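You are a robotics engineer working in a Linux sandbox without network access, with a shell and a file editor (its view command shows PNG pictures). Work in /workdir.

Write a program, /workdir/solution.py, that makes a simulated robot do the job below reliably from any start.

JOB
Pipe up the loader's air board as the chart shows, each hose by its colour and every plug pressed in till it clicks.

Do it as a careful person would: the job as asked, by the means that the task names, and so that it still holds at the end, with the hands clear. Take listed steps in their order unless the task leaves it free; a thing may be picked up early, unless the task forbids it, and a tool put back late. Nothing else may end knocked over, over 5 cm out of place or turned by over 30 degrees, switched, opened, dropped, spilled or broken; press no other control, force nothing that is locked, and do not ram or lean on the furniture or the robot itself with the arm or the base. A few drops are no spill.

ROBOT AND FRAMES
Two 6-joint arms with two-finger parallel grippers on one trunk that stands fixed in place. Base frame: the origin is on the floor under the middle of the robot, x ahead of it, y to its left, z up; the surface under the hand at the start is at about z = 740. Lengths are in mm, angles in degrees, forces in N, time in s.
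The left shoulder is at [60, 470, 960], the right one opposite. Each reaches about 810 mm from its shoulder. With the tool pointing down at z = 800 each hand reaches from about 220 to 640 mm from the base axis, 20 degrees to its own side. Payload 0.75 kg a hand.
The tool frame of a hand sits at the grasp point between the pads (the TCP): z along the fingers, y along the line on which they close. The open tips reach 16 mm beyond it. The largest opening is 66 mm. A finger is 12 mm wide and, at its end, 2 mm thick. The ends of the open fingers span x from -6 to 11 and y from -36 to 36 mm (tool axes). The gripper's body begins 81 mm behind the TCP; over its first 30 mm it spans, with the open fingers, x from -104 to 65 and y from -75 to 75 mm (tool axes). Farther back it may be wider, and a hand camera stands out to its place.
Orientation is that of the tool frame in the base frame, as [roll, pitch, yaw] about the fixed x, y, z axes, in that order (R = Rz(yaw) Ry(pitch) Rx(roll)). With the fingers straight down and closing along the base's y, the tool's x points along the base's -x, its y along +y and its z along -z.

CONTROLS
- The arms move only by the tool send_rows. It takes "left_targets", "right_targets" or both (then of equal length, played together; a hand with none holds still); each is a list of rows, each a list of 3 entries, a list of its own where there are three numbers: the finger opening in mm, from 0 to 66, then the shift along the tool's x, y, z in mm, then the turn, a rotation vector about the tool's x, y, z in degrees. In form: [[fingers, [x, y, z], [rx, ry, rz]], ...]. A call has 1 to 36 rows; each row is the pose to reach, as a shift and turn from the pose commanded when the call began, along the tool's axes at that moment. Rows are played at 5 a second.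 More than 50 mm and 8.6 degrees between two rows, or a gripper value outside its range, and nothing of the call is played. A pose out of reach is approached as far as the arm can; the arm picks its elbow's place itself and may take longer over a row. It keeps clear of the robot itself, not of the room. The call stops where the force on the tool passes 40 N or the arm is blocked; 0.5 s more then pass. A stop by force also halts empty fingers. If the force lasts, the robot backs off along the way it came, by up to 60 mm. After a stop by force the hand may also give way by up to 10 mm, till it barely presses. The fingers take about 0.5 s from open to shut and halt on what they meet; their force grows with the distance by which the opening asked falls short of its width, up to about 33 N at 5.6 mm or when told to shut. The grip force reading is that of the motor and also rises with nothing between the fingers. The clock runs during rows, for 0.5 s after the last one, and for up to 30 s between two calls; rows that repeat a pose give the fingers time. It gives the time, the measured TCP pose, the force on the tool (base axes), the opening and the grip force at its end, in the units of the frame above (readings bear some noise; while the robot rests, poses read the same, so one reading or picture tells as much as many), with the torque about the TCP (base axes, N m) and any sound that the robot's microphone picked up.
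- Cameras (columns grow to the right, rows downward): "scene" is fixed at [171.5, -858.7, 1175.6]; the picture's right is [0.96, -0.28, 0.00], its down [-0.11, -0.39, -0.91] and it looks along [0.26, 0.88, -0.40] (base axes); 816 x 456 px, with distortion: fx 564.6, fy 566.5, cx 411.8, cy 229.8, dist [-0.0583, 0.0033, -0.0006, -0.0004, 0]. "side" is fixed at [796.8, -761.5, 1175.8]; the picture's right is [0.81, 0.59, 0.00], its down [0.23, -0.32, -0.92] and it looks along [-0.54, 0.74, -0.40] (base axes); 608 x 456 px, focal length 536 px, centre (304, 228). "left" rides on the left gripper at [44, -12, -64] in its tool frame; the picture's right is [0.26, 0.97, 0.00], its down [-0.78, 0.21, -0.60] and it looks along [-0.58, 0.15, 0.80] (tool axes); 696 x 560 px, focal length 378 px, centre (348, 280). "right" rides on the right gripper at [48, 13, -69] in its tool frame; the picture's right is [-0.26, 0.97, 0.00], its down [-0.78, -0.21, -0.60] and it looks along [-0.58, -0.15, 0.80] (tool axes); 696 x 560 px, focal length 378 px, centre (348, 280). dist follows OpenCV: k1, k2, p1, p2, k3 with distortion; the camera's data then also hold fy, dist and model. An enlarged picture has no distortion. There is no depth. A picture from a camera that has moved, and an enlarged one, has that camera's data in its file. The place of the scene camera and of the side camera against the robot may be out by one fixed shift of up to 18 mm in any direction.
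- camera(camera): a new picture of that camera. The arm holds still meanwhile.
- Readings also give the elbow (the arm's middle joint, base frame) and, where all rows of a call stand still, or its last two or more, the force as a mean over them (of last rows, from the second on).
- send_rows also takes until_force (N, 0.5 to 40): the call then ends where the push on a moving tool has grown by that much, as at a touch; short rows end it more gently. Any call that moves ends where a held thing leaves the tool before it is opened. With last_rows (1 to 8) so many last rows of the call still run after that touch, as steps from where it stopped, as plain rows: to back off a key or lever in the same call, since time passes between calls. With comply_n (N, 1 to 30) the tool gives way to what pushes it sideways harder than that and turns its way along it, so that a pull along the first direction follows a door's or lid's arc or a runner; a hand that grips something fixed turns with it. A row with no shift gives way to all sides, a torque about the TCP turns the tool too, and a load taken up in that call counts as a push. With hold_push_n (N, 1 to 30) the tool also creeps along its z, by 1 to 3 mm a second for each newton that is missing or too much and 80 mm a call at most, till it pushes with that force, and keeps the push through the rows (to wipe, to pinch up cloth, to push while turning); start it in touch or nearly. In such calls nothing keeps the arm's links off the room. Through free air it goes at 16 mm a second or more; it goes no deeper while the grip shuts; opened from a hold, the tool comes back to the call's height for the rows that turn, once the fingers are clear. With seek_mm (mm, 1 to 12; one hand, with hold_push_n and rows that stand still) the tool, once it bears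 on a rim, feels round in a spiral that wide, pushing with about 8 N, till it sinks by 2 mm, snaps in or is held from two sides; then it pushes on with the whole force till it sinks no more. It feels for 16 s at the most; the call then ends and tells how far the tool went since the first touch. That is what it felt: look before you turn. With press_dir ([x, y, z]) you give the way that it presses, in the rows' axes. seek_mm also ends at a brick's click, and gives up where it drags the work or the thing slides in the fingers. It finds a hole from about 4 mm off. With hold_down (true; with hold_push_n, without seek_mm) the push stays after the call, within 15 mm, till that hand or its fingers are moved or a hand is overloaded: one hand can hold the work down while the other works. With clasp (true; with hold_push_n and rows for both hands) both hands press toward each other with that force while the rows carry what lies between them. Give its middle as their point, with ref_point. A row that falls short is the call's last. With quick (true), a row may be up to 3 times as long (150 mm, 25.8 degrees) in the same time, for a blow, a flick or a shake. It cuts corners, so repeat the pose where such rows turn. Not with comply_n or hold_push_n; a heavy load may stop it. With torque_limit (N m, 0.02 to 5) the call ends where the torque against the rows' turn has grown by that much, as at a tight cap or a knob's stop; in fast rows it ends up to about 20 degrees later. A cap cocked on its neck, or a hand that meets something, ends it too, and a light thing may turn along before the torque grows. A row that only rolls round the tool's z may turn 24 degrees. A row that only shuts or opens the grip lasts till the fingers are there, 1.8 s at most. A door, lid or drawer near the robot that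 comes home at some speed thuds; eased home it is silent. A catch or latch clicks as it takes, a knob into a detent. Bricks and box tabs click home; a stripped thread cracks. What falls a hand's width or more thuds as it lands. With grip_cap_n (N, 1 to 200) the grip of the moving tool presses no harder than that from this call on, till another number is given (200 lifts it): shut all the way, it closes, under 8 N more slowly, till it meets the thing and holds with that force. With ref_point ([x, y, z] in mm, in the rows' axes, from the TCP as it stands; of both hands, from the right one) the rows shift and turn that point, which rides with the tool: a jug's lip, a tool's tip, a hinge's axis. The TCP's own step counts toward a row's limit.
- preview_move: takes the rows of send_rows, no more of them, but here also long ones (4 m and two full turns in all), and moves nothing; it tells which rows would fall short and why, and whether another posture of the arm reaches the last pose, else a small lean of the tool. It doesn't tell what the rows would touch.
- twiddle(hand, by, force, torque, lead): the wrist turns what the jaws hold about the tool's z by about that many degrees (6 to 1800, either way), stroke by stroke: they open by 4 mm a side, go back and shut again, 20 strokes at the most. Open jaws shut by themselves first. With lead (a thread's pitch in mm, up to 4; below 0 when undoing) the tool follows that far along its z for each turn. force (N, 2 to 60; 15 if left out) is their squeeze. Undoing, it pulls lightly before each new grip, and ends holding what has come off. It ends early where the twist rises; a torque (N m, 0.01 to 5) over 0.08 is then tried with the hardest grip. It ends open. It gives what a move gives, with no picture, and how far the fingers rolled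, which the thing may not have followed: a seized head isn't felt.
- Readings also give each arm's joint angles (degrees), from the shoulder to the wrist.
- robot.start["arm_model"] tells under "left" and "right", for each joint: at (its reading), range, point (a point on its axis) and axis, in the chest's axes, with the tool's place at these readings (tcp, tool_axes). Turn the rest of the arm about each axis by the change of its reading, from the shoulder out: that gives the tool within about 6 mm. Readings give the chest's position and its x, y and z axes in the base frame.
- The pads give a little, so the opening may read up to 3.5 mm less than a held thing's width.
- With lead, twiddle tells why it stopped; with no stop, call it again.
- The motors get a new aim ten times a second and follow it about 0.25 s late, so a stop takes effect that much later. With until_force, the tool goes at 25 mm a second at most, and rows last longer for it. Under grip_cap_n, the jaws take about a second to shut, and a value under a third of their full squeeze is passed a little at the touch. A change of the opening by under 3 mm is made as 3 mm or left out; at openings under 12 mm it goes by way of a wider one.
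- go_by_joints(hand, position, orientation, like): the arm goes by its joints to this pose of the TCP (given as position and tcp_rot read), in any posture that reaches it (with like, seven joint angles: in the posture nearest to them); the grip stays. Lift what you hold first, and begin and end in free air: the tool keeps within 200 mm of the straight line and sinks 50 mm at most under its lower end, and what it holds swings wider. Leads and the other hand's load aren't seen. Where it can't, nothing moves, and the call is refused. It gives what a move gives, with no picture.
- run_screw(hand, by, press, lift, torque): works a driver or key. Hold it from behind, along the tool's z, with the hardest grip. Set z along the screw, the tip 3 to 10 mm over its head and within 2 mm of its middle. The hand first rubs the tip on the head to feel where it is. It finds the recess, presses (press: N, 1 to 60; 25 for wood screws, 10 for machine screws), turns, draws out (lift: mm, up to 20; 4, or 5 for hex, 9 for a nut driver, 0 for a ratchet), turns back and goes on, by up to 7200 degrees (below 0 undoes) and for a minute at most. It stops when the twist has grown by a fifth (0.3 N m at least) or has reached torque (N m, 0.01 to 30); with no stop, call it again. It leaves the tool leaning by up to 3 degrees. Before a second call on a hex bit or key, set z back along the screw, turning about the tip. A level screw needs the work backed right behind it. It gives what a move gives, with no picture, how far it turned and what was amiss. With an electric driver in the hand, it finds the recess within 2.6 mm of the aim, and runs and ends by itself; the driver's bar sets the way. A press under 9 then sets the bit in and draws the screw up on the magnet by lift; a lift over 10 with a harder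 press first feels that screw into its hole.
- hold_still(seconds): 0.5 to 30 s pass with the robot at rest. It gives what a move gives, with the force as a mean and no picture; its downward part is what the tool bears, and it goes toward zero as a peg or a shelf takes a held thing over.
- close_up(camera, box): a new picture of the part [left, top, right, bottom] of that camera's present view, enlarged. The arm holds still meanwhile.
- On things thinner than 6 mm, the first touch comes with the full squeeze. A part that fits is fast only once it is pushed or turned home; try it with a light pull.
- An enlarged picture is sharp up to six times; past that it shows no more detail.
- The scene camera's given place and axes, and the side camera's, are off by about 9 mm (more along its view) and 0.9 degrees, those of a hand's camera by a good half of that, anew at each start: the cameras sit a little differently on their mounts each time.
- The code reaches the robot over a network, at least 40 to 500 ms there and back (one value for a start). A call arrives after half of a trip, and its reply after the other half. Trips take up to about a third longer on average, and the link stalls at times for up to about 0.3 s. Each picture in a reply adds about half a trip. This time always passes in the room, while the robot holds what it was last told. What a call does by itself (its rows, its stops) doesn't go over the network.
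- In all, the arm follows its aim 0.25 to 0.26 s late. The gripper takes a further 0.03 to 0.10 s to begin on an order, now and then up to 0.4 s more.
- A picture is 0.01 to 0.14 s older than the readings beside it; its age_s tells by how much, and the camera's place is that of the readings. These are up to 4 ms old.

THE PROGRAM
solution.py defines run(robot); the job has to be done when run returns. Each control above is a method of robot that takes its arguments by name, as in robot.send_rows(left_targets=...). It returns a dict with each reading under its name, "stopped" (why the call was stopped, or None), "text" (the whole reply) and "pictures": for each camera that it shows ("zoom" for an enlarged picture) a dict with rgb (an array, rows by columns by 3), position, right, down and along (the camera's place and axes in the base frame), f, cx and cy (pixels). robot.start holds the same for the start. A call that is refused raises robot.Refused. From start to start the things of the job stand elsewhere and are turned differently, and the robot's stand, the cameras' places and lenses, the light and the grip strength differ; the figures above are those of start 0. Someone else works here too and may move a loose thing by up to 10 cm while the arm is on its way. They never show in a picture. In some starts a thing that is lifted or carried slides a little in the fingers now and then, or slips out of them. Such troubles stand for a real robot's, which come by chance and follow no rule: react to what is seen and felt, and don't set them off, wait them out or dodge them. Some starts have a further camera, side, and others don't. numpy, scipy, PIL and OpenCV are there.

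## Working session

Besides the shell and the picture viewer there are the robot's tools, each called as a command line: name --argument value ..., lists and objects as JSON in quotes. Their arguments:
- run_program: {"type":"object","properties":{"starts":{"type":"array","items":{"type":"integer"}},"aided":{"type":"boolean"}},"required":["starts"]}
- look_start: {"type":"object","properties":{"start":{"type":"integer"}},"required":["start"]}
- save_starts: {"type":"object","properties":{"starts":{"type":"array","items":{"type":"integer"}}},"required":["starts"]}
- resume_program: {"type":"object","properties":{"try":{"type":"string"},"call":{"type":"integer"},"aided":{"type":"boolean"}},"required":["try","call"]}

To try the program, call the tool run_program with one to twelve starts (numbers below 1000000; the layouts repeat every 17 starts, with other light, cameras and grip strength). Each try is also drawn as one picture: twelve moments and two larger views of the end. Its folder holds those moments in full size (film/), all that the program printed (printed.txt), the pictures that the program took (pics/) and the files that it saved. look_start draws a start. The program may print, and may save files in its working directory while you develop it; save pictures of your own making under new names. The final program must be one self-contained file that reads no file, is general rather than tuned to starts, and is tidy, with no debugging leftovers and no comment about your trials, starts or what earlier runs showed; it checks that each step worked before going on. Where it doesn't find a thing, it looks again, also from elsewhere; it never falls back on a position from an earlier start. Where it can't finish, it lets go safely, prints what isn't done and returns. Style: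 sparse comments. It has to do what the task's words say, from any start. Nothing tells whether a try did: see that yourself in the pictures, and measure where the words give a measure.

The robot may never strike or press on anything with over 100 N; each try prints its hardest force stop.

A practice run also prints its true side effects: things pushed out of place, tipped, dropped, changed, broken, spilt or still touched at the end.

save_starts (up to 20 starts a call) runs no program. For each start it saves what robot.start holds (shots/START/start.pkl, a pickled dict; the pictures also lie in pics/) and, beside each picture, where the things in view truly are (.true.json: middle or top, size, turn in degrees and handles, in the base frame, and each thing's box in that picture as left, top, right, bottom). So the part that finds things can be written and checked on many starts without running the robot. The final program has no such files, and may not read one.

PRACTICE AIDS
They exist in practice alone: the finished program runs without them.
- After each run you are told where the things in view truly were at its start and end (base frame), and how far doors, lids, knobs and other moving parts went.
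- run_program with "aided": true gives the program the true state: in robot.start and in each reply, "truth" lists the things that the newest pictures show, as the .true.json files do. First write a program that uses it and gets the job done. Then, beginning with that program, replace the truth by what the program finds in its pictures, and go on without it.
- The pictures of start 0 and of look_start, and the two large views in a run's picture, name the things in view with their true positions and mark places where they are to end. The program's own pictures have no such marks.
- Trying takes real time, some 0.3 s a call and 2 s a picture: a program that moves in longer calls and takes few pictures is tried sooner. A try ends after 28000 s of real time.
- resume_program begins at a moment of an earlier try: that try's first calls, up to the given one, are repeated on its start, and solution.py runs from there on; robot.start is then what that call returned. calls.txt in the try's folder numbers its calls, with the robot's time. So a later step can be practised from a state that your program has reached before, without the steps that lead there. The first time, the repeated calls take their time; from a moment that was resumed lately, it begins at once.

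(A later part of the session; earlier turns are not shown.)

View /workdir/tmp/a.png

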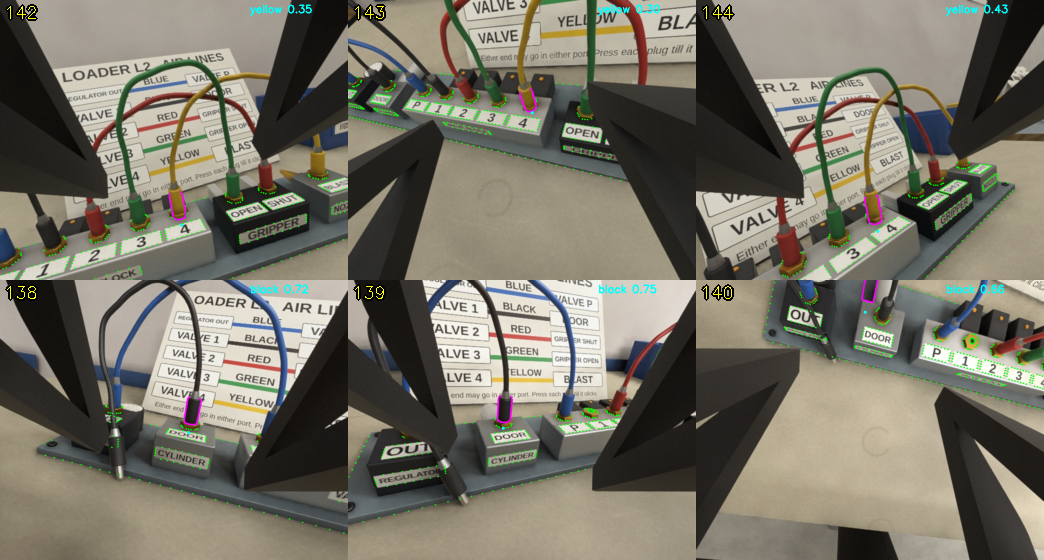

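```bash
cd /workdir && wc -l src/*.py && cat src/a_geom.py src/b_view.py src/c_board.py
```

```text
   69 src/a_geom.py
   91 src/b_view.py
  133 src/c_board.py
  198 src/d_plug.py
  319 src/e_arm.py
  205 src/f_room.py
  120 src/g_eyes.py
  121 src/h_plan.py
  275 src/i_job.py
   14 src/x_fric.py
 1545 total
"""Pipe up the loader's air board: five coloured hoses, ten push-in plugs.

The board serves as a target from which each hand camera finds its true pose.
A plug is gripped at a slant, stood upright by a roll of the wrist, brought over
its port by sight and pressed in till it clicks.  Units: mm, degrees, N.
"""
from collections import namedtuple
from contextlib import suppress
from functools import lru_cache

import cv2
import numpy as np
from scipy.optimize import least_squares
from scipy.spatial.transform import Rotation

inv = np.linalg.inv
norm = np.linalg.norm
EX, EY, EZ = np.eye(3)


def rot(vector):
    return cv2.Rodrigues(np.radians(np.asarray(vector, float)))[0]


def rotvec(R):
    return Rotation.from_matrix(R).as_rotvec(degrees=True)


def pose(R, p):
    T = np.eye(4)
    T[:3, :3], T[:3, 3] = R, p
    return T


def nudge(x):
    """The pose of a shift x[:3] and a turn x[3:]."""
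    return pose(rot(x[3:6]), x[:3])


def gap(A, B):
    """Shift and turn from pose A to pose B, in A's axes."""
    D = inv(A) @ B
    return np.r_[D[:3, 3], rotvec(D[:3, :3])]


def shifted(T, by):
    return pose(T[:3, :3], T[:3, 3] + by)


def carry(T, points):
    return np.asarray(points, float) @ T[:3, :3].T + T[:3, 3]


def unit(v):
    return v / (norm(v, axis=-1, keepdims=True) + 1e-12)


def angle(a, b):
    return np.degrees(np.arccos(np.clip(unit(a) @ unit(b), -1, 1)))


def turn_onto(a, b):
    """The least turn that takes direction a to direction b."""
    return rot(unit(np.cross(a, b)) * angle(a, b))


def across(axis):
    u = unit(np.cross(axis, EZ if abs(axis[2]) < 0.8 else EX))
    return u, np.cross(axis, u)
from a_geom import *  #DEV


class View:
    """A picture and the pose of its camera."""

    def __init__(self, picture, T, gain=1.0):
        self.rgb = cv2.GaussianBlur((picture["rgb"] * gain).astype(np.float32), (0, 0), 0.8)
        self.f = picture["f"]
        self.centre = np.array([picture["cx"], picture["cy"]]) - 0.5
        self.T = T
        self.free = np.ones(self.rgb.shape[:2], np.uint8)

    @property
    def eye(self):
        return self.T[:3, 3]

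    def project(self, points, T=None):
        T = self.T if T is None else T
        local = (points - T[:3, 3]) @ T[:3, :3]
        return self.centre + self.f * local[..., :2] / np.maximum(local[..., 2:], 1.0)

    def rays(self, pixels):
        xy = (np.asarray(pixels, float) - self.centre) / self.f
        return xy @ self.T[:3, :2].T + self.T[:3, 2]

    def on_level(self, pixels, z):
        rays = self.rays(pixels)
        return self.eye + rays * (z - self.eye[2]) / np.minimum(rays[..., 2:], -1e-3)

    def depth(self, points):
        return (points - self.eye) @ self.T[:3, 2]

    def sees(self, pixels):
        return sample(self.free, pixels, cv2.INTER_NEAREST) > 0

    def fill(self, mask, corners, value):
        """Paint the outline of a convex solid."""
        corners = corners[self.depth(corners) > 2]
        if len(corners) > 2:
            hull = cv2.convexHull(np.clip(self.project(corners), -3e4, 3e4).round().astype(np.int32))
            cv2.fillConvexPoly(mask, hull, value)


def sample(image, pixels, how=cv2.INTER_LINEAR):
    grid = pixels.reshape(len(pixels), -1, 2).astype(np.float32)
    return cv2.remap(image, grid, None, how).reshape(pixels.shape[:-1] + image.shape[2:])


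def edge_peaks(view, pixels, normals, tints, reach):
    """Offsets and strengths of the steps along each normal at which its tint falls."""
    steps = np.arange(-reach - 2, reach + 3)
    lines = pixels[:, None] + normals[:, None] * steps[:, None]
    colours = sample(view.rgb, lines)
    signal = np.einsum("nkc,nc->nk", colours, tints)
    light = colours.mean(2)
    fall = signal[:, :-2] - signal[:, 2:]
    a, b, c = fall[:, :-2], fall[:, 1:-1], fall[:, 2:]
    free = view.sees(lines)
    contrast = b / (light[:, 2:-2] + 25)
    peak = (b > a) & (b >= c) & (contrast > 0.03) & free[:, :-4] & free[:, 4:]
    offsets = steps[2:-2] + np.clip(0.5 * (c - a) / np.maximum(2 * b - a - c, 1e-6), -0.5, 0.5)
    return offsets, peak * contrast ** 2 / (contrast ** 2 + 0.1 ** 2)


def fit_outline(view, outline, x, spread, reaches, x_prior=None):
    """Move the parameters x till a model's outline lies on the picture's edges.

    outline(x) gives (draw, normals, tints); draw(x) gives the outline's pixels.
    Returns x, its information matrix and, for each outline point, how well it
    met an edge (nan where it is hidden).
    """
    x = np.array(x, float)
    x_prior = x.copy() if x_prior is None else x_prior
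    prior = np.diag(1 / np.square(spread, dtype=float))
    for reach in reaches:
        draw, normals, tints = outline(x)
        if len(normals) < 8:
            return x, 0 * prior, np.zeros(1)
        pixels = draw(x)
        J = np.stack([((draw(x + d) - pixels) * normals).sum(1) for d in np.eye(len(x)) * 1e-3], 1) * 1e3
        offsets, strength = edge_peaks(view, pixels, normals, tints, reach)
        rows, dx = np.arange(len(pixels)), np.zeros(len(x))
        for width in np.maximum(reach * np.array([0.7, 0.5, 0.35, 0.25, 0.2]), 0.7):
            merit = strength / (1 + ((offsets - (J @ dx)[:, None]) / width) ** 2 / 2) ** 2
            best = merit.argmax(1)
            weight = merit[rows, best] / max(1.0, width) ** 2
            info = J.T @ (J * weight[:, None])
            dx = np.linalg.solve(info + prior, J.T @ (weight * offsets[rows, best]) + prior @ (x_prior - x))
        x += dx
    return x, info, np.where(view.sees(pixels), merit[rows, best], np.nan)
from b_view import *  #DEV

# All work is done in the board's frame: origin on top of valve port 2,
# x away from the robot, y to the left along the row of ports, z up.
PORTS = {"OUT": 270, "DOOR": 175, "P": 90, "1": 45, "2": 0, "3": -45, "4": -90,
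         "OPEN": -160, "SHUT": -205, "BLAST": -280}
CHART = {"blue": ("OUT", "P"), "black": ("DOOR", "1"), "red": ("SHUT", "2"),
         "green": ("OPEN", "3"), "yellow": ("BLAST", "4")}
PORT_Y = np.array(list(PORTS.values()), float)
TABLE = -51.7
BLOCKS = [(270, 30, 27), (175, 30, 27), (0, 115, 40), (-182.5, 45, 40), (-280, 27.5, 24.5)]  # y, half width, half sign
SOLIDS = np.array([[(-40, y - w, -60), (15, y + w, -6)] for y, w, _ in BLOCKS]
                  + [[(15, y0, -60), (x1, y1, z1)] for y0, y1, x1, z1 in
                     [(248, 292, 66, -9), (160, 190, 78, -12), (-105, 60, 64, -10),
                      (-213, -152, 66, -15), (-290, -270, 70, -15)]]
                  + [[(-55, -330, -60), (75, 330, -44)]], float)
LIGHT = np.ones(3) / 3
WARM = np.array([0.6, 0.2, -0.8])


def port_top(name):
    return EY * PORTS[name]


def board_edges():
    """Samples of the board's edges: point, tangent, outward, seen from, tint inside."""
    edges = []

    def line(middle, half, outward, facing, tint, count):
        for t in np.linspace(-1, 1, count + 2)[1:-1]:
            edges.append([middle + half * t, unit(half), outward, facing, tint])

    def label(middle, along, up, facing):
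        for s in (-1, 1):
            line(middle + s * up, along, s * unit(up), facing, LIGHT, 7)
            line(middle + s * along, up, s * unit(along), facing, LIGHT, 4)

    for top in np.outer(PORT_Y, EY):
        for a in range(0, 360, 30):
            out, tangent, _ = rot(EZ * a).T
            line(top + out * 3.7 + EZ * 0.4, tangent, out, EZ, -LIGHT, 1)
            if a % 60 == 0:
                line(top + out * 9.55, tangent * 5.5, out, -out, WARM, 3)
                line(top + out * 9.55 - EZ * 5.7, tangent * 5.5, out, out, WARM, 3)
        label(top + [-27, 0, -5.7], EY * 20.1, EX * 9.1, EZ)
    for y, _, half in BLOCKS:
        label(np.array([-40.3, y, -25.2]), EY * half, EZ * 6.8, -EX)
    for out, half, count in ((EX * 65, EY * 330, 60), (EY * 330, EX * 65, 12)):
        for s in (-1, 1):
            for z, facing in ((-44.6, -s), (TABLE, s)):
                line(s * out + [10, 0, z], half, s * unit(out), facing * unit(out), -WARM - LIGHT / 2, count)
    return np.array(edges)


EDGES = board_edges()


def behind_board(eye, points, taken=()):
    """Which points are hidden by the blocks, or by plugs in the ports that are taken."""
    plugs = [port_top(port) + [(-7.5, -7.5, -0.5), (7.5, 7.5, 35)] for port in taken]
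    boxes = np.array([*SOLIDS[:-1], *plugs])
    way = (eye - points)[:, None] + 1e-9
    a = (boxes[:, 0] + 0.6 - points[:, None]) / way
    b = (boxes[:, 1] - 0.6 - points[:, None]) / way
    return (np.maximum(np.minimum(a, b).max(2), 0) < np.maximum(a, b).min(2)).any(1)


def box_distance(points, boxes):
    """Distance of each point from the nearest box; below zero inside it."""
    out = np.maximum(boxes[:, 0] - points[:, None], points[:, None] - boxes[:, 1])
    return (norm(np.maximum(out, 0), axis=2) + np.minimum(out.max(2), 0)).min(1)


def image_normals(view, points, tangents, outward, T=None):
    pixels = view.project(points, T)
    normals = unit(view.project(points + tangents * 0.1, T) - pixels)[:, ::-1] * [1, -1]
    return normals * np.sign(((view.project(points + outward * 0.1, T) - pixels) * normals).sum(1))[:, None]


def track_board(view, guess, doubt, taken=()):
    """The camera's pose from the board's edges: pose, information, share of edges met."""
    def outline(x):
        T = guess @ nudge(x)
        sight = T[:3, 3] - EDGES[:, 0]
        edges = EDGES[((sight * EDGES[:, 3]).sum(1) > 0) & (sight @ T[:3, 2] < -20)
                      & view.sees(view.project(EDGES[:, 0], T))]
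        far = norm(T[:3, 3] - edges[:, 0], axis=1)
        edges = edges[~behind_board(T[:3, 3], edges[:, 0], taken) & (far < 3 * far.min(initial=1000))]
        points, tangents, outward, _, tints = edges.transpose(1, 0, 2)
        view.dots = view.project(points, T)  #DEV
        return (lambda y: view.project(points, guess @ nudge(y)),
                image_normals(view, points, tangents, outward, T), tints)

    reaches = (20, 12, 8, 5, 3) if doubt > 2 else (12, 7, 4, 3)
    x, info, met = fit_outline(view, outline, np.zeros(6), np.repeat([doubt, doubt / 3], 3), reaches)
    seen = np.isfinite(met)
    return guess @ nudge(x), info, met[seen].mean() if seen.sum() >= 25 else 0.0


def port_spots(view):
    """Pixels of the bores: holes in brass-coloured patches."""
    r, g, b = cv2.split(view.rgb / (view.rgb.sum(2, keepdims=True) + 30))
    brass = ((r - b > 0.2) & (g - b > 0.12)).astype(np.uint8)
    contours, tree = cv2.findContours(brass, cv2.RETR_CCOMP, cv2.CHAIN_APPROX_NONE)
    areas = [cv2.contourArea(c) for c in contours]
    return np.array([c[:, 0].mean(0) for i, c in enumerate(contours) if tree[0, i, 3] >= 0
                     and areas[i] > 15 and 0.08 < areas[i] / areas[tree[0, i, 3]] < 0.55]).reshape(-1, 2)


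def board_guesses(view, least, off_by):
    """Camera poses under which the bores in view match the pattern of ports."""
    pixels = port_spots(view)
    spots = view.on_level(pixels, 0)[:, :2]
    matches = {}
    for a, b in np.argwhere(spots[:, None, 1] - spots[:, 1] > np.abs(spots[:, None, 0] - spots[:, 0])):
        span = PORT_Y[:, None] - PORT_Y
        for i, j in np.argwhere(np.abs(span / norm(spots[a] - spots[b]) - 1) < 0.18):
            if norm(spots[a] - [0, PORT_Y[i]]) < off_by:
                row = spots[a] + np.outer(span[i] / span[i, j], spots[b] - spots[a])
                miss = norm(spots[:, None] - row, axis=2)
                pairs = tuple(map(tuple, np.argwhere(miss < 7)))
                if len(pairs) >= least:
                    matches[pairs] = max(matches.get(pairs, 0), (1 - miss[miss < 7] / 14).sum())
    guesses = []
    for pairs in sorted(matches, key=matches.get, reverse=True)[:3]:
        spot, port = np.array(pairs).T

        def misfit(x):
            drawn = view.project(np.outer(PORT_Y[port], EY), nudge(x) @ view.T)
            return np.r_[(drawn - pixels[spot]).ravel(), x / [off_by, off_by, 15, 3, 3, off_by / 8]]

        guesses.append(nudge(least_squares(misfit, np.zeros(6)).x) @ view.T)
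    return guesses
```

```bash
cd /workdir && cat src/d_plug.py src/e_arm.py
```

```text
from c_board import *  #DEV

RADIUS, HALF, ROUNDING = 7.5, 14.0, 1.0  # a plug's coloured sleeve
STEM, HOSE = 13.0, 290.0
TINTS = {"red": [1, -0.7, -0.3], "green": [-0.9, 1, -0.1], "blue": [-0.8, -0.2, 1],
         "yellow": [0.2, 0.7, -1], "black": -LIGHT}
HUES = {"red": (2, 16, 0.45), "yellow": (48, 12, 0.55), "green": (132, 35, 0.33), "blue": (219, 20, 0.42)}


class Plug:
    """The middle of a sleeve and the direction of its stem."""

    def __init__(self, colour, centre, axis, score=0.0):
        self.colour, self.centre, self.axis, self.score = colour, centre, unit(axis), score

    @property
    def tip(self):
        return self.centre + self.axis * (HALF + STEM)

    @property
    def lying(self):
        return abs(self.axis[2]) < 0.35

    def carried(self, T):
        return Plug(self.colour, carry(T, self.centre), T[:3, :3] @ self.axis, self.score)

    def __repr__(self):  #DEV
        return f"<{self.colour} {self.centre.round(1)} {(self.axis * 100).round().astype(int)} {self.score:.2f}>"  #DEV


def colour_mask(view, colour, darkness=0.42):
    hue, saturation, value = cv2.split(cv2.cvtColor(view.rgb, cv2.COLOR_RGB2HSV))
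    if colour == "black":
        mask = (value < darkness * np.percentile(value[::4, ::4], 85)) & (saturation * value < 0.25 * value + 6)
    else:
        middle, width, least = HUES[colour]
        mask = (np.abs((hue - middle + 180) % 360 - 180) < width) & (saturation > least) & (saturation * value > 16)
    return cv2.morphologyEx(mask.astype(np.uint8), cv2.MORPH_CLOSE, np.ones((3, 3))) & view.free


def sleeve_outline(plug, eye):
    """Points on a sleeve's silhouette, their tangents, outward normals and part numbers."""
    axis, sight = plug.axis, eye - plug.centre
    toward = sight - axis * (sight @ axis)
    near, side = unit(toward), unit(np.cross(axis, toward))
    limb = np.arccos(min(RADIUS / norm(toward), 1))
    radius, half = RADIUS - ROUNDING, HALF - ROUNDING
    rows, parts = [], []
    for s in (-1, 1):
        out = near * np.cos(limb) + s * side * np.sin(limb)
        rows += [(plug.centre + axis * t + out * RADIUS, axis, out) for t in np.linspace(-half, half, 24)]
        parts += [s] * 24
        face_seen = s * (sight @ axis) > half
        for a in np.linspace(-1.25, 1.25, 21):
            if face_seen and abs(radius * np.sin(a)) < (3.8 if s > 0 else 5.3):
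                continue
            spoke = near * np.cos(a) * (-1 if face_seen else 1) + side * np.sin(a)
            point, tangent = plug.centre + s * half * axis + radius * spoke, np.cross(axis, spoke)
            out = unit(np.cross(tangent, eye - point))
            out *= np.sign(out @ (point - plug.centre))
            rows.append((point + out * ROUNDING, tangent, out))
            parts.append(2 * s)
    return *np.array(rows).transpose(1, 0, 2), np.array(parts)


def fit_plug(view, guess, shift, turn, reach):
    """Fit a sleeve to its outline; shift, turn and reach say how far off the guess may be."""
    swings = np.array(across(guess.axis))
    parts = []

    def move(x):
        R = rot(x[3:] @ swings)
        return pose(R, guess.centre + x[:3] - R @ guess.centre)

    def outline(x):
        points, tangents, outward, part = sleeve_outline(guess.carried(move(x)), view.eye)
        shown = ~behind_board(view.eye, points + unit(view.eye - points) * 6)
        points, parts[:] = points[shown], part[shown]
        if not shown.any():
            return None, [], None
        own = carry(inv(move(x)), points)
        normals = image_normals(view, points, tangents[shown], outward[shown])
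        shading = 0.45 * normals * (np.abs(part[shown]) == 1)[:, None]  # dim flanks look a little narrower
        light = sample(view.rgb, view.project(points - 2.5 * outward[shown])) @ LIGHT
        shade = np.clip((75 - light) / 60, 0, 0.7) * (guess.colour != "black")  # in shadow darkness outdoes colour
        return (lambda y: view.project(carry(move(y), own)) - shading, normals,
                TINTS[guess.colour] - np.outer(shade, LIGHT))

    first = np.clip(reach * view.f / max(view.depth(guess.centre), 30), 4, 60)
    reaches = np.geomspace(first, 3, 5).round().astype(int)
    x, _, met = fit_outline(view, outline, np.zeros(5), np.r_[shift * np.ones(3), turn * np.ones(2)], reaches)
    plug = guess.carried(move(x))
    plug.score = 0.0
    if np.isfinite(met).sum() > 25:
        seen = {k: met[np.isfinite(met) & np.equal(parts, k)] for k in (-2, -1, 1, 2)}
        marks = {k: part.mean() for k, part in seen.items() if len(part) > 3}
        plug.score = min(np.mean(list(marks.values())), 0.25 + max(marks.get(-2, 0), marks.get(2, 0)))
    view.plugs = [(plug.colour, plug.centre, plug.axis, plug.score)]  #DEV
    return plug


def share(view, mask, plug, stations, sideways=(0,)):
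    """The part of these places on a plug's axis that lies in the mask; nan if they are hidden."""
    side = unit(np.cross(plug.axis, view.eye - plug.centre))
    points = np.array([plug.centre + plug.axis * t + side * s for t in stations for s in sideways])
    pixels = view.project(points)
    seen = view.sees(pixels)
    return sample(mask, pixels, cv2.INTER_NEAREST)[seen].mean() if seen.any() else np.nan


def has_colour(view, plug):
    """Whether the sleeve's place shows its colour, or is too deep in shadow to tell."""
    mask = colour_mask(view, plug.colour, 0.55) | colour_mask(view, "black", 0.25)
    return share(view, mask, plug, (0, 5, 10), (-4, 0, 4)) > 0.5


def crowding(view, plug):
    """How much other hoses take of the room beside a lying plug."""
    others = np.max([colour_mask(view, colour, 0.3) for colour in CHART if colour != plug.colour], 0)
    return np.nan_to_num(share(view, others, plug, range(-20, 7, 3), (-18, -15, -12, -9, 9, 12, 15, 18)))


def thick_patches(mask):
    """Middle, direction and half width of the patches that are thicker than what joins them."""
    depth = cv2.distanceTransform(np.pad(mask, 1), cv2.DIST_L2, 5)[1:-1, 1:-1]
    left = depth * (depth >= cv2.dilate(depth, np.ones((9, 9))))
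    for _ in range(25):
        _, half, _, (u, v) = cv2.minMaxLoc(left)
        if half < 5:
            return
        labels = cv2.connectedComponents((depth > 0.68 * half).astype(np.uint8))[1]
        core = labels == labels[v, u]
        left[core] = 0
        pixels = np.argwhere(core)[:, ::-1]
        spread, axes = np.linalg.eigh(np.cov(pixels.T))
        if depth[core].max() <= half and np.sqrt(12 * spread[1]) < 4.5 * half:
            yield pixels.mean(0), axes[:, 1], half


def sleeve_at(view, colour, pixel, way, half):
    """The sleeve that best explains a patch: one lying on the table, else one in any pose."""
    ray = view.rays(pixel)
    centre = view.eye + ray * RADIUS * view.f / half
    if not TABLE - 0.25 * norm(centre - view.eye) < centre[2] < 130 or centre[0] > 150:
        return None
    fits = []
    flat, ahead = view.on_level([pixel, pixel + way], TABLE + RADIUS)
    if norm(flat - centre) < 0.25 * norm(flat - view.eye):
        fits.append(fit_plug(view, Plug(colour, flat, ahead - flat), np.array([5, 5, 0.7]), np.array([2, 15]), 4))
        if fits[0].score > 0.7:
            return fits[0]
        fits[0].score *= 1.15
    square = unit(unit(view.rays(pixel + way)) - unit(ray))
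    for lean in (-0.8, 0, 0.8):
        fits.append(fit_plug(view, Plug(colour, centre, square + lean * unit(ray)), 20, 25, 4))
    fits = [p for p in fits if p.centre[2] > TABLE - 3 and box_distance(p.centre[None], SOLIDS)[0] > -2]
    best = max(fits, key=lambda p: p.score, default=None)
    far = norm(flat - view.eye)
    if best and abs(best.axis[2]) < far / 700 and norm(best.centre - flat) < 0.05 * far:
        flat, ahead = view.on_level(view.project(np.array([best.centre, best.tip])), TABLE + RADIUS)
        return Plug(colour, flat, ahead - flat, best.score)
    return best


def has_hose(view, mask, plug):
    """How surely a steel ferrule and then a hose follow behind the sleeve."""
    hose = share(view, cv2.dilate(mask, np.ones((3, 3))), plug, np.arange(-25, -34, -2), (-1, 1))
    if angle(plug.axis, view.eye - plug.centre) > 50 and share(view, mask, plug, (-18, -19, -20), (-2, 0, 2)) > 0.7:
        return 0.0
    return 0.45 if np.isnan(hose) else hose


def find_plugs(view, colour):
    """The plugs of one colour in a picture, best first."""
    plugs = []
    for darkness in (0.42, 0.3, 0.2) if colour == "black" else (0,):
        mask = colour_mask(view, colour, darkness)
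        for patch in thick_patches(mask):
            plug = sleeve_at(view, colour, *patch)
            if (plug is None or plug.score < 0.55
                    or not share(view, mask, plug, (-10, -3, 3, 10), (-5, 0, 5)) > 0.7
                    or share(view, mask, plug, (-10, -3, 3, 10), (-10, 10)) > 0.6
                    or share(view, mask, plug, (-23, 23), (-6.5, 6.5)) > 0.55):
                continue
            turned = Plug(colour, plug.centre, -plug.axis, plug.score)
            plug = max(plug, turned, key=lambda p: has_hose(view, mask, p) - 0.6 * p.axis[2])
            if has_hose(view, mask, plug) > 0.4:
                plugs.append(plug)
    view.plugs = view.found = getattr(view, "found", []) + [(p.colour, p.centre, p.axis, p.score) for p in distinct(plugs)]  #DEV
    return distinct(plugs)


def distinct(plugs):
    kept = []
    for plug in sorted(plugs, key=lambda p: -p.score):
        if all(norm(plug.centre - other.centre) > 14 for other in kept):
            kept.append(plug)
    return kept
from d_plug import *  #DEV
import pickle, time  #DEV
LOG, KLOG = [], []  #DEV
def dbg(*a): print(*a, file=open("dbg.txt", "a"))  #DEV
def save_log(): pickle.dump(KLOG, open("k.pkl", "wb")); pickle.dump([l[:-1] + ({k: v for k, v in l[-1].items() if k not in ("rgb", "free")},) for l in LOG], open("log.pkl", "wb"))  #DEV
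class Counted:  #DEV
    n = 0  #DEV
    def __init__(self, r): self.r, self.start, self.Refused = r, r.start, r.Refused  #DEV
    def __getattr__(self, k):  #DEV
        def call(**kw):  #DEV
            Counted.n += 1; return getattr(self.r, k)(**kw)  #DEV
        return call  #DEV
def checkpoint(job):  #DEV
    strip = lambda o: {k: v for k, v in o.__dict__.items() if k not in ("robot", "arms", "loose", "working")}  #DEV
    pickle.dump((strip(job), [strip(a) for a in job.arms], job.arms.index(job.working), [(c, p.centre, p.axis) for c, p in job.loose.items()]), open(f"cp{Counted.n}.pkl", "wb")); dbg("checkpoint", Counted.n)  #DEV
def restore(Job, robot, file=None):  #DEV
    if not file and robot.start["clock"] == 0: return None  #DEV
    job = Job.__new__(Job); job.arms = []; file = file or open("/workdir/resume.txt").read().strip(); Counted.n = int(file.split("cp")[-1][:-4])  #DEV
    d, arms, working, loose = pickle.load(open(file, "rb")); job.__dict__.update(d)  #DEV
    for a in arms: job.arms.append(Arm.__new__(Arm)); job.arms[-1].__dict__.update(a, robot=robot)  #DEV
    job.working, job.loose = job.arms[working], {p[0]: Plug(*p) for p in loose}  #DEV
    return job  #DEV
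np.set_printoptions(precision=1, suppress=True, linewidth=200)  #DEV

UPPER_ARM, FOREARM, HAND = np.array([59.55, 0, 300]), 300.0, 199.8
JOINT_STEP = np.array([5, 4, 4, 6, 5, 6])  # in a row
STIFFNESS = np.array([3.0, 4.8, 4.3, 2.5, 2.4, 1.0])  # N m for each degree
# About how far each joint trails its command while its reading falls or rises.
SLACK = np.array([[-0.2, -1.3, -0.45, -0.3, -0.3, -0.2], [0.2, 0.6, 0.4, 0.3, 0.3, 0.2]])
SLACK_RANGE = np.array([1.2, 2, 1.3, 1.3, 1.3, 1.3])
# Sections of a finger: z, x from, x to, and its inner and outer face from the pad.
FINGER = [[(16, -2.5, 7.5, 0, 2), (-40, -23, 20, 6, 24)],
          [(-40, -23, 20, 6, 24), (-47, -25, 27.5, 7, 24), (-53, -25, 28, 7, 26), (-81, -15, 17, 9, 24)]]
BENCH_COLOUR = np.array([165, 155, 132])
WIDE, OPEN, NARROW = 66, 28, 21
FELL_SHORT = "out of reach"
GRIP_POINT = np.array([2.5, 0, 11.5])  # where a held plug's axis crosses the pads


class Failed(Exception):
    """A step did not work out."""


def finger_solids(opening):
    return [np.array([(x, s * (opening / 2 + y), z) for z, x0, x1, y0, y1 in sections
                      for x in (x0, x1) for y in (y0, y1)]) for s in (-1, 1) for sections in FINGER]


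def picture_pose(picture):
    axes = np.array([picture["right"], picture["down"], picture["along"]]).T
    return pose(Rotation.from_matrix(axes).as_matrix(), picture["position"])


def joint_path(a, b):
    """Rows from one posture to another.  The wrist passes its straight position by itself."""
    stops = [a, b]
    if a[4] * b[4] < 0:
        straight = a + (b - a) * a[4] / (a[4] - b[4])
        stops[1:1] = [straight + np.eye(6)[4] * np.clip(q[4], -7, 7) for q in (a, b)]
    path = []
    for p, q in zip(stops, stops[1:]):
        count = int(np.abs((q - p) / JOINT_STEP).max()) + 2
        path.extend(p + (q - p) * (1 - np.cos(np.linspace(0, np.pi, count + 1)[1:, None])) / 2)
    return path


class Arm:
    """One arm with its camera.  It learns the errors of its readings from views of the board."""

    def __init__(self, robot, side):
        self.robot, self.side = robot, side
        self.sign = 1 if side == "right" else -1
        self.shoulder = np.add(robot.start["arm_model"][side]["point"][1], robot.start["chest position"])
        self.low, self.high = np.delete(robot.start["arm_model"][side]["range"], 2, 0).T
        self.read(robot.start)
        self.command = self.reading
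        self.adrift = False  # after a call that ended early, the command is only roughly known
        self.grip = WIDE
        self.slack = SLACK
        self.mount = inv(self.reading) @ picture_pose(robot.start["pictures"][side])
        self.base = pose(np.eye(3), [-540, 0, TABLE - 740])
        self.errors = np.zeros(18)  # of the base, the joints' zeros and the tool
        self.fixes = []
        self.touch_up, self.fixed_at = np.zeros(6), self.q
        self.gain = 1.0

    def read(self, reply):
        turn = Rotation.from_euler("xyz", reply[self.side + "_tcp_rot"], degrees=True)
        self.reading = pose(turn.as_matrix(), reply[self.side + "_position"])
        self.opening = reply[self.side + "_opening"]
        self.force = np.array(reply.get(self.side + "_mean force", reply[self.side + "_wrist_force"]))  #DEV
        coarse = np.delete(reply[self.side + "_joint angles"], 2)
        self.q = least_squares(lambda q: np.r_[gap(self.reading, self.forward(q)), (q - coarse) / 4], coarse).x

    def forward(self, q):
        R = rot(EZ * self.sign * q[0]) @ rot(EY * q[1])
        elbow = self.shoulder + R @ UPPER_ARM
        R = R @ rot(EY * (q[2] - 90))
        wrist = elbow + R[:, 0] * FOREARM
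        R = R @ rot(EX * self.sign * q[3]) @ rot(EY * q[4]) @ rot(EX * self.sign * q[5]) @ rot(EY * 90)
        return pose(R, wrist + R[:, 2] * HAND)

    def inverse(self, T):
        """Both wrist postures that reach a pose; none if it is too far."""
        wrist = T[:3, 3] - T[:3, 2] * HAND - self.shoulder
        far, upper, crank = norm(wrist), norm(UPPER_ARM), np.arctan2(UPPER_ARM[0], UPPER_ARM[2])
        if not 100 < far < upper + FOREARM - 0.5:
            return []
        yaw, lift, bend = np.degrees([
            np.arctan2(wrist[1], wrist[0]),
            np.arccos(wrist[2] / far) - np.arccos((upper ** 2 + far ** 2 - FOREARM ** 2) / (2 * upper * far)) - crank,
            np.arccos((far ** 2 - upper ** 2 - FOREARM ** 2) / (2 * upper * FOREARM)) + crank])
        R = (rot(EZ * yaw) @ rot(EY * (lift + bend - 90))).T @ T[:3, :3] @ rot(EY * -90)
        return [np.r_[self.sign * yaw, lift, bend, np.degrees([
            self.sign * np.arctan2(s * R[1, 0], -s * R[2, 0]), s * np.arccos(np.clip(R[0, 0], -1, 1)),
            self.sign * np.arctan2(s * R[0, 1], s * R[0, 2])])] for s in (1, -1)]

    def model(self, q, errors=None):
        """The tool's true pose on the board at joint readings q."""
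        e = self.errors if errors is None else errors
        return nudge(e[:6]) @ self.base @ self.forward(q + e[6:12]) @ nudge(e[12:])

    def postures(self, T, margin=2):
        """The joint readings at which the tool truly has the pose T."""
        e = self.errors
        found = [(q - e[6:12] + 180) % 360 - 180
                 for q in self.inverse(inv(nudge(e[:6]) @ self.base) @ T @ inv(nudge(e[12:])))]
        return [q for q in found if (q > self.low + margin).all() and (q < self.high - margin).all()]

    @property
    def correction(self):
        """What the last view showed beyond the model; it fades as the arm moves on."""
        return nudge(self.touch_up * np.exp(-(norm(self.q - self.fixed_at) / 40) ** 2))

    @property
    def tool(self):
        return self.model(self.q) @ self.correction

    def send(self, poses):
        """Play commanded poses as rows and keep track of the command."""
        commands = []
        for last, T in zip([self.command] + poses, poses):
            step = gap(last, T)
            count = int(max(norm(step[:3]) / 45, norm(step[3:]) / 7.8)) + 1
            commands += [last @ nudge(step * (k + 1) / count) for k in range(count)]
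        for first in range(0, len(commands), 36):
            batch = commands[first:first + 36]
            rows = [[float(self.grip), d[:3].tolist(), d[3:].tolist()] for d in (gap(self.command, T) for T in batch)]
            reply = self.robot.send_rows(**{self.side + "_targets": rows})
            self.read(reply)
            self.command = self.reading if reply["stopped"] else batch[-1]
            if FELL_SHORT in reply["text"] and not reply["stopped"]:
                self.command, reply["stopped"] = self.forward(self.q + self.slack.mean(0)), FELL_SHORT
            KLOG.append((self.side, self.q, self.command, self.force, reply[self.side + "_moment"], reply["stopped"]))  #DEV
            extra = {k: v for k, v in reply.items() if not k.startswith(("left", "right", "chest", "text", "clock", "truth", "pictures", "stopped in", "stops")) and v}  #DEV
            if "click" in reply["text"] or "sound" in reply["text"]: extra["T"] = [l for l in reply["text"].split("\n") if "click" in l or "sound" in l]  #DEV
            if extra: dbg("   reply", reply["clock"], extra, self.force)  #DEV
            if reply["stopped"]:
                self.adrift = True
                dbg("!! stop", reply["stopped"][:120])  #DEV
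                break
        return reply

    def follow(self, path, rest=0):
        """Pass through joint readings, leading each joint by as much as it trails."""
        lead = min(self.inverse(self.command) or [self.q], key=lambda q: norm(q - self.q)) - self.q
        if np.abs(lead).max() > 20:
            lead = self.slack.mean(0)
        heading, last, commands = np.zeros(6), self.q, []
        for q in path:
            moves = np.abs(q - last) > 0.03
            heading, last = np.where(moves, np.sign(q - last), heading), np.where(moves, q, last)
            lead = np.where(moves, np.where(heading < 0, *self.slack), lead)
            commands.append(self.forward(q + lead))
        reply = self.send(commands + commands[-1:] * rest)
        if not reply["stopped"]:
            lesson = 0.7 * np.clip(path[-1] - self.q, -0.4, 0.4) * [heading < 0, heading > 0]
            if abs(self.q[4]) < 15:
                lesson[:, [3, 5]] = 0
            self.slack = np.clip(self.slack + lesson, SLACK - SLACK_RANGE, SLACK + SLACK_RANGE)
        if rest != 1: dbg("   follow", reply["clock"], len(commands) - 1, heading.astype(int), ((self.q - path[-1]) * 100).astype(int), (self.model(self.q) - self.model(path[-1]))[:3, 3])  #DEV
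        return reply

    def solve(self, T, q):
        """The readings near q that give a pose; at a straight wrist the turn gives way to the place."""
        def misfit(p):
            at = self.model(p)
            return np.r_[carry(at, GRIP_POINT) - carry(T, GRIP_POINT), gap(T, at)[3:], 0.06 * (p - q)]

        low, high = self.low + 2, self.high - 2
        fit = least_squares(misfit, np.clip(q, low + 0.01, high - 0.01), bounds=(low, high), ftol=1e-4)
        if norm(fit.fun[:3]) > 1 or norm(fit.fun[3:6]) > 10:
            raise Failed("a place is out of reach")
        return fit.x

    def reach(self, point, q):
        """The posture with the wrist angles of q that brings the grip nearest to a point."""
        low, high = self.low[:3] + [3, 3, 30], self.high[:3] - 3
        fit = least_squares(lambda p: carry(self.model(np.r_[p, q[3:]]), GRIP_POINT) - point,
                            np.clip(q[:3], low + 0.01, high - 0.01), bounds=(low, high), xtol=1e-3)
        return np.r_[fit.x, q[3:]]

    def line(self, T, step=20, within=5):
        """Go straight to a pose, step mm a row, and correct till the tool is within so many mm."""
        for _ in range(3):
            start, path = self.model(self.q), [self.q]
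            way = gap(start, T @ inv(self.correction))
            count = int(max(norm(way[:3]) / step, norm(way[3:]) / min(step / 2, 5))) + 1
            for k in range(count):
                path.append(self.solve(start @ nudge(way * (k + 1) / count), path[-1]))
            stopped = self.follow(path[1:], 2)["stopped"]
            if stopped not in (None, FELL_SHORT):
                break
            if norm(carry(self.tool, GRIP_POINT) - carry(T, GRIP_POINT)) < within:
                return
        if stopped:
            raise Failed(f"a move ended early ({stopped})")

    def press(self, T, point, forces):
        """Aim at a pose and bend each soft joint so far that a point of the tool bears straight down."""
        q = self.solve(T @ inv(self.correction), self.q)
        heights = [carry(self.model(p), point)[2] / 1000 for p in [q, *(q + 0.1 * np.eye(6))]]
        give = (heights[0] - np.array(heights[1:])) / np.radians(0.1) / STIFFNESS
        lead = self.slack.mean(0) + np.ptp(self.slack, axis=0) / 2 * np.tanh((q - self.q) / 0.15)
        return self.send([self.forward(q + lead + give * force) for force in forces])

    def swing(self, *postures):
        """Go through free air by the joints."""
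        for q in postures:
            stopped = self.follow(joint_path(self.q, q), 1)["stopped"]
            if stopped == FELL_SHORT:
                stopped = self.follow(joint_path(self.q, q), 1)["stopped"]
            dbg("   swing", self.side, q, self.q - q)  #DEV
            if stopped:
                raise Failed(f"a move ended early ({stopped})")
            if self.adrift and self.tool[2, 3] > 60:
                self.renew_command()

    def renew_command(self):
        """Command the present posture outright, so that rows count from a known pose again."""
        q = self.q + self.slack.mean(0)
        T = self.forward(q)
        dbg("!! renew command")  #DEV
        with suppress(self.robot.Refused):
            reply = self.robot.go_by_joints(
                hand=self.side, position=T[:3, 3].tolist(), like=np.insert(q, 2, 0).tolist(),
                orientation=Rotation.from_matrix(T[:3, :3]).as_euler("xyz", degrees=True).tolist())
            self.read(reply)
            self.adrift = bool(reply["stopped"])
            self.command = self.reading if self.adrift else T
            dbg("   renewed", self.q - q)  #DEV

    def fingers(self, opening):
        if opening != self.grip:
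            self.grip = opening
            self.send([self.command] * 4)

    def view_of(self, picture):
        view = View(picture, self.tool @ self.mount, self.gain)
        for solid in finger_solids(self.opening):
            view.fill(view.free, carry(self.tool, solid), 0)
        view.free = cv2.erode(view.free, np.ones((int(view.f / 50),) * 2))
        LOG.append((self.side, cv2.imencode(".jpg", np.asarray(picture["rgb"], np.uint8), [1, 97, cv2.IMWRITE_JPEG_SAMPLING_FACTOR, cv2.IMWRITE_JPEG_SAMPLING_FACTOR_444])[1], view.f, view.centre, self.gain, self.opening, self.mount.copy(), self.q, view.__dict__))  #DEV
        if len(LOG) > 12: LOG[-12] = LOG[-12][:-1] + ({k: v for k, v in LOG[-12][-1].items() if k not in ("rgb", "free")},)  #DEV
        view.n = len(LOG) - 1  #DEV
        return view

    def picture(self):
        reply = self.robot.camera(camera=self.side)
        self.truth = reply.get("truth")  #DEV
        return reply["pictures"][self.side]

    def learn(self, view, T, info):
        """Take the camera pose T, found from the board, into the model of the arm."""
        cover = 2 * inv(info + 1e-4 * np.eye(6))
        play = np.diag(np.repeat([0.5, 0.15], 3) ** 2)
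        fix = self.q, T, np.linalg.cholesky(inv(cover + play)).T
        self.fixes = [f for f in self.fixes if norm(f[0] - self.q) > 12] + [fix]
        spread = np.r_[40, 40, 20, 1, 1, 5, [2.5] * 6, 1.2, 1.2, 1.2, 0.7, 0.7, 0.7]

        def misfit(e):
            return np.concatenate([W @ gap(seen, self.model(q, e) @ self.mount) for q, seen, W in self.fixes]
                                  + [e / spread])

        self.errors = least_squares(misfit, self.errors, loss="soft_l1", f_scale=2, x_scale=spread,
                                    max_nfev=12 if len(self.fixes) < 8 else 2).x
        rest = gap(self.model(self.q) @ self.mount, T)
        kept = nudge(play @ np.linalg.solve(play + cover, rest))
        self.touch_up, self.fixed_at = gap(np.eye(4), self.mount @ kept @ inv(self.mount)), self.q
        view.T = self.tool @ self.mount

    def look(self, taken):
        """A new view; where it shows the board, the arm's model learns from it."""
        view = self.view_of(self.picture())
        T, info, met = track_board(view, view.T, 1.5, taken)
        dbg("   look", view.n, self.side, "met %.2f" % met, gap(view.T, T))  #DEV
        if met > (0.33 if norm(gap(view.T, T)) < 1.5 else 0.45):
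            self.learn(view, T, info)
        return view

    def find_mount(self, pictures):
        """Place the camera by the tips of the open fingers, which are dark in all pictures."""
        greys = [cv2.GaussianBlur(p["rgb"].mean(2), (0, 0), 0.8) for p in pictures]
        dark = np.all([grey < 0.5 * np.percentile(grey, 80) for grey in greys], 0)
        labels = cv2.connectedComponents(dark.astype(np.uint8))[1]
        pixels = np.argwhere(dark & (np.bincount(labels.ravel())[labels] > 5000))[:, ::-1]
        view = View(pictures[0], self.mount)
        planes, sums = np.zeros((3, 3)), np.zeros(3)
        for s in (-1, 1):
            tip = np.array([7.5, s * self.opening / 2, 16])
            near = pixels[norm(pixels - view.project(tip), axis=1) < 90]
            if not len(near):
                raise Failed("the fingertips are not seen")
            outward = unit(view.project(tip + [1, -0.9 * s, 0]) - view.project(tip))
            ray = unit(view.rays(near[(near @ outward).argmax()] + outward * 1.5))
            plane = np.eye(3) - np.outer(ray, ray)
            planes, sums = planes + plane, sums + plane @ tip
        self.mount = pose(self.mount[:3, :3], np.linalg.solve(planes, sums))
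        dbg("mount", self.side, view.eye, self.mount[:3, 3], "miss", norm(plane @ (tip - self.mount[:3, 3])))  #DEV
```

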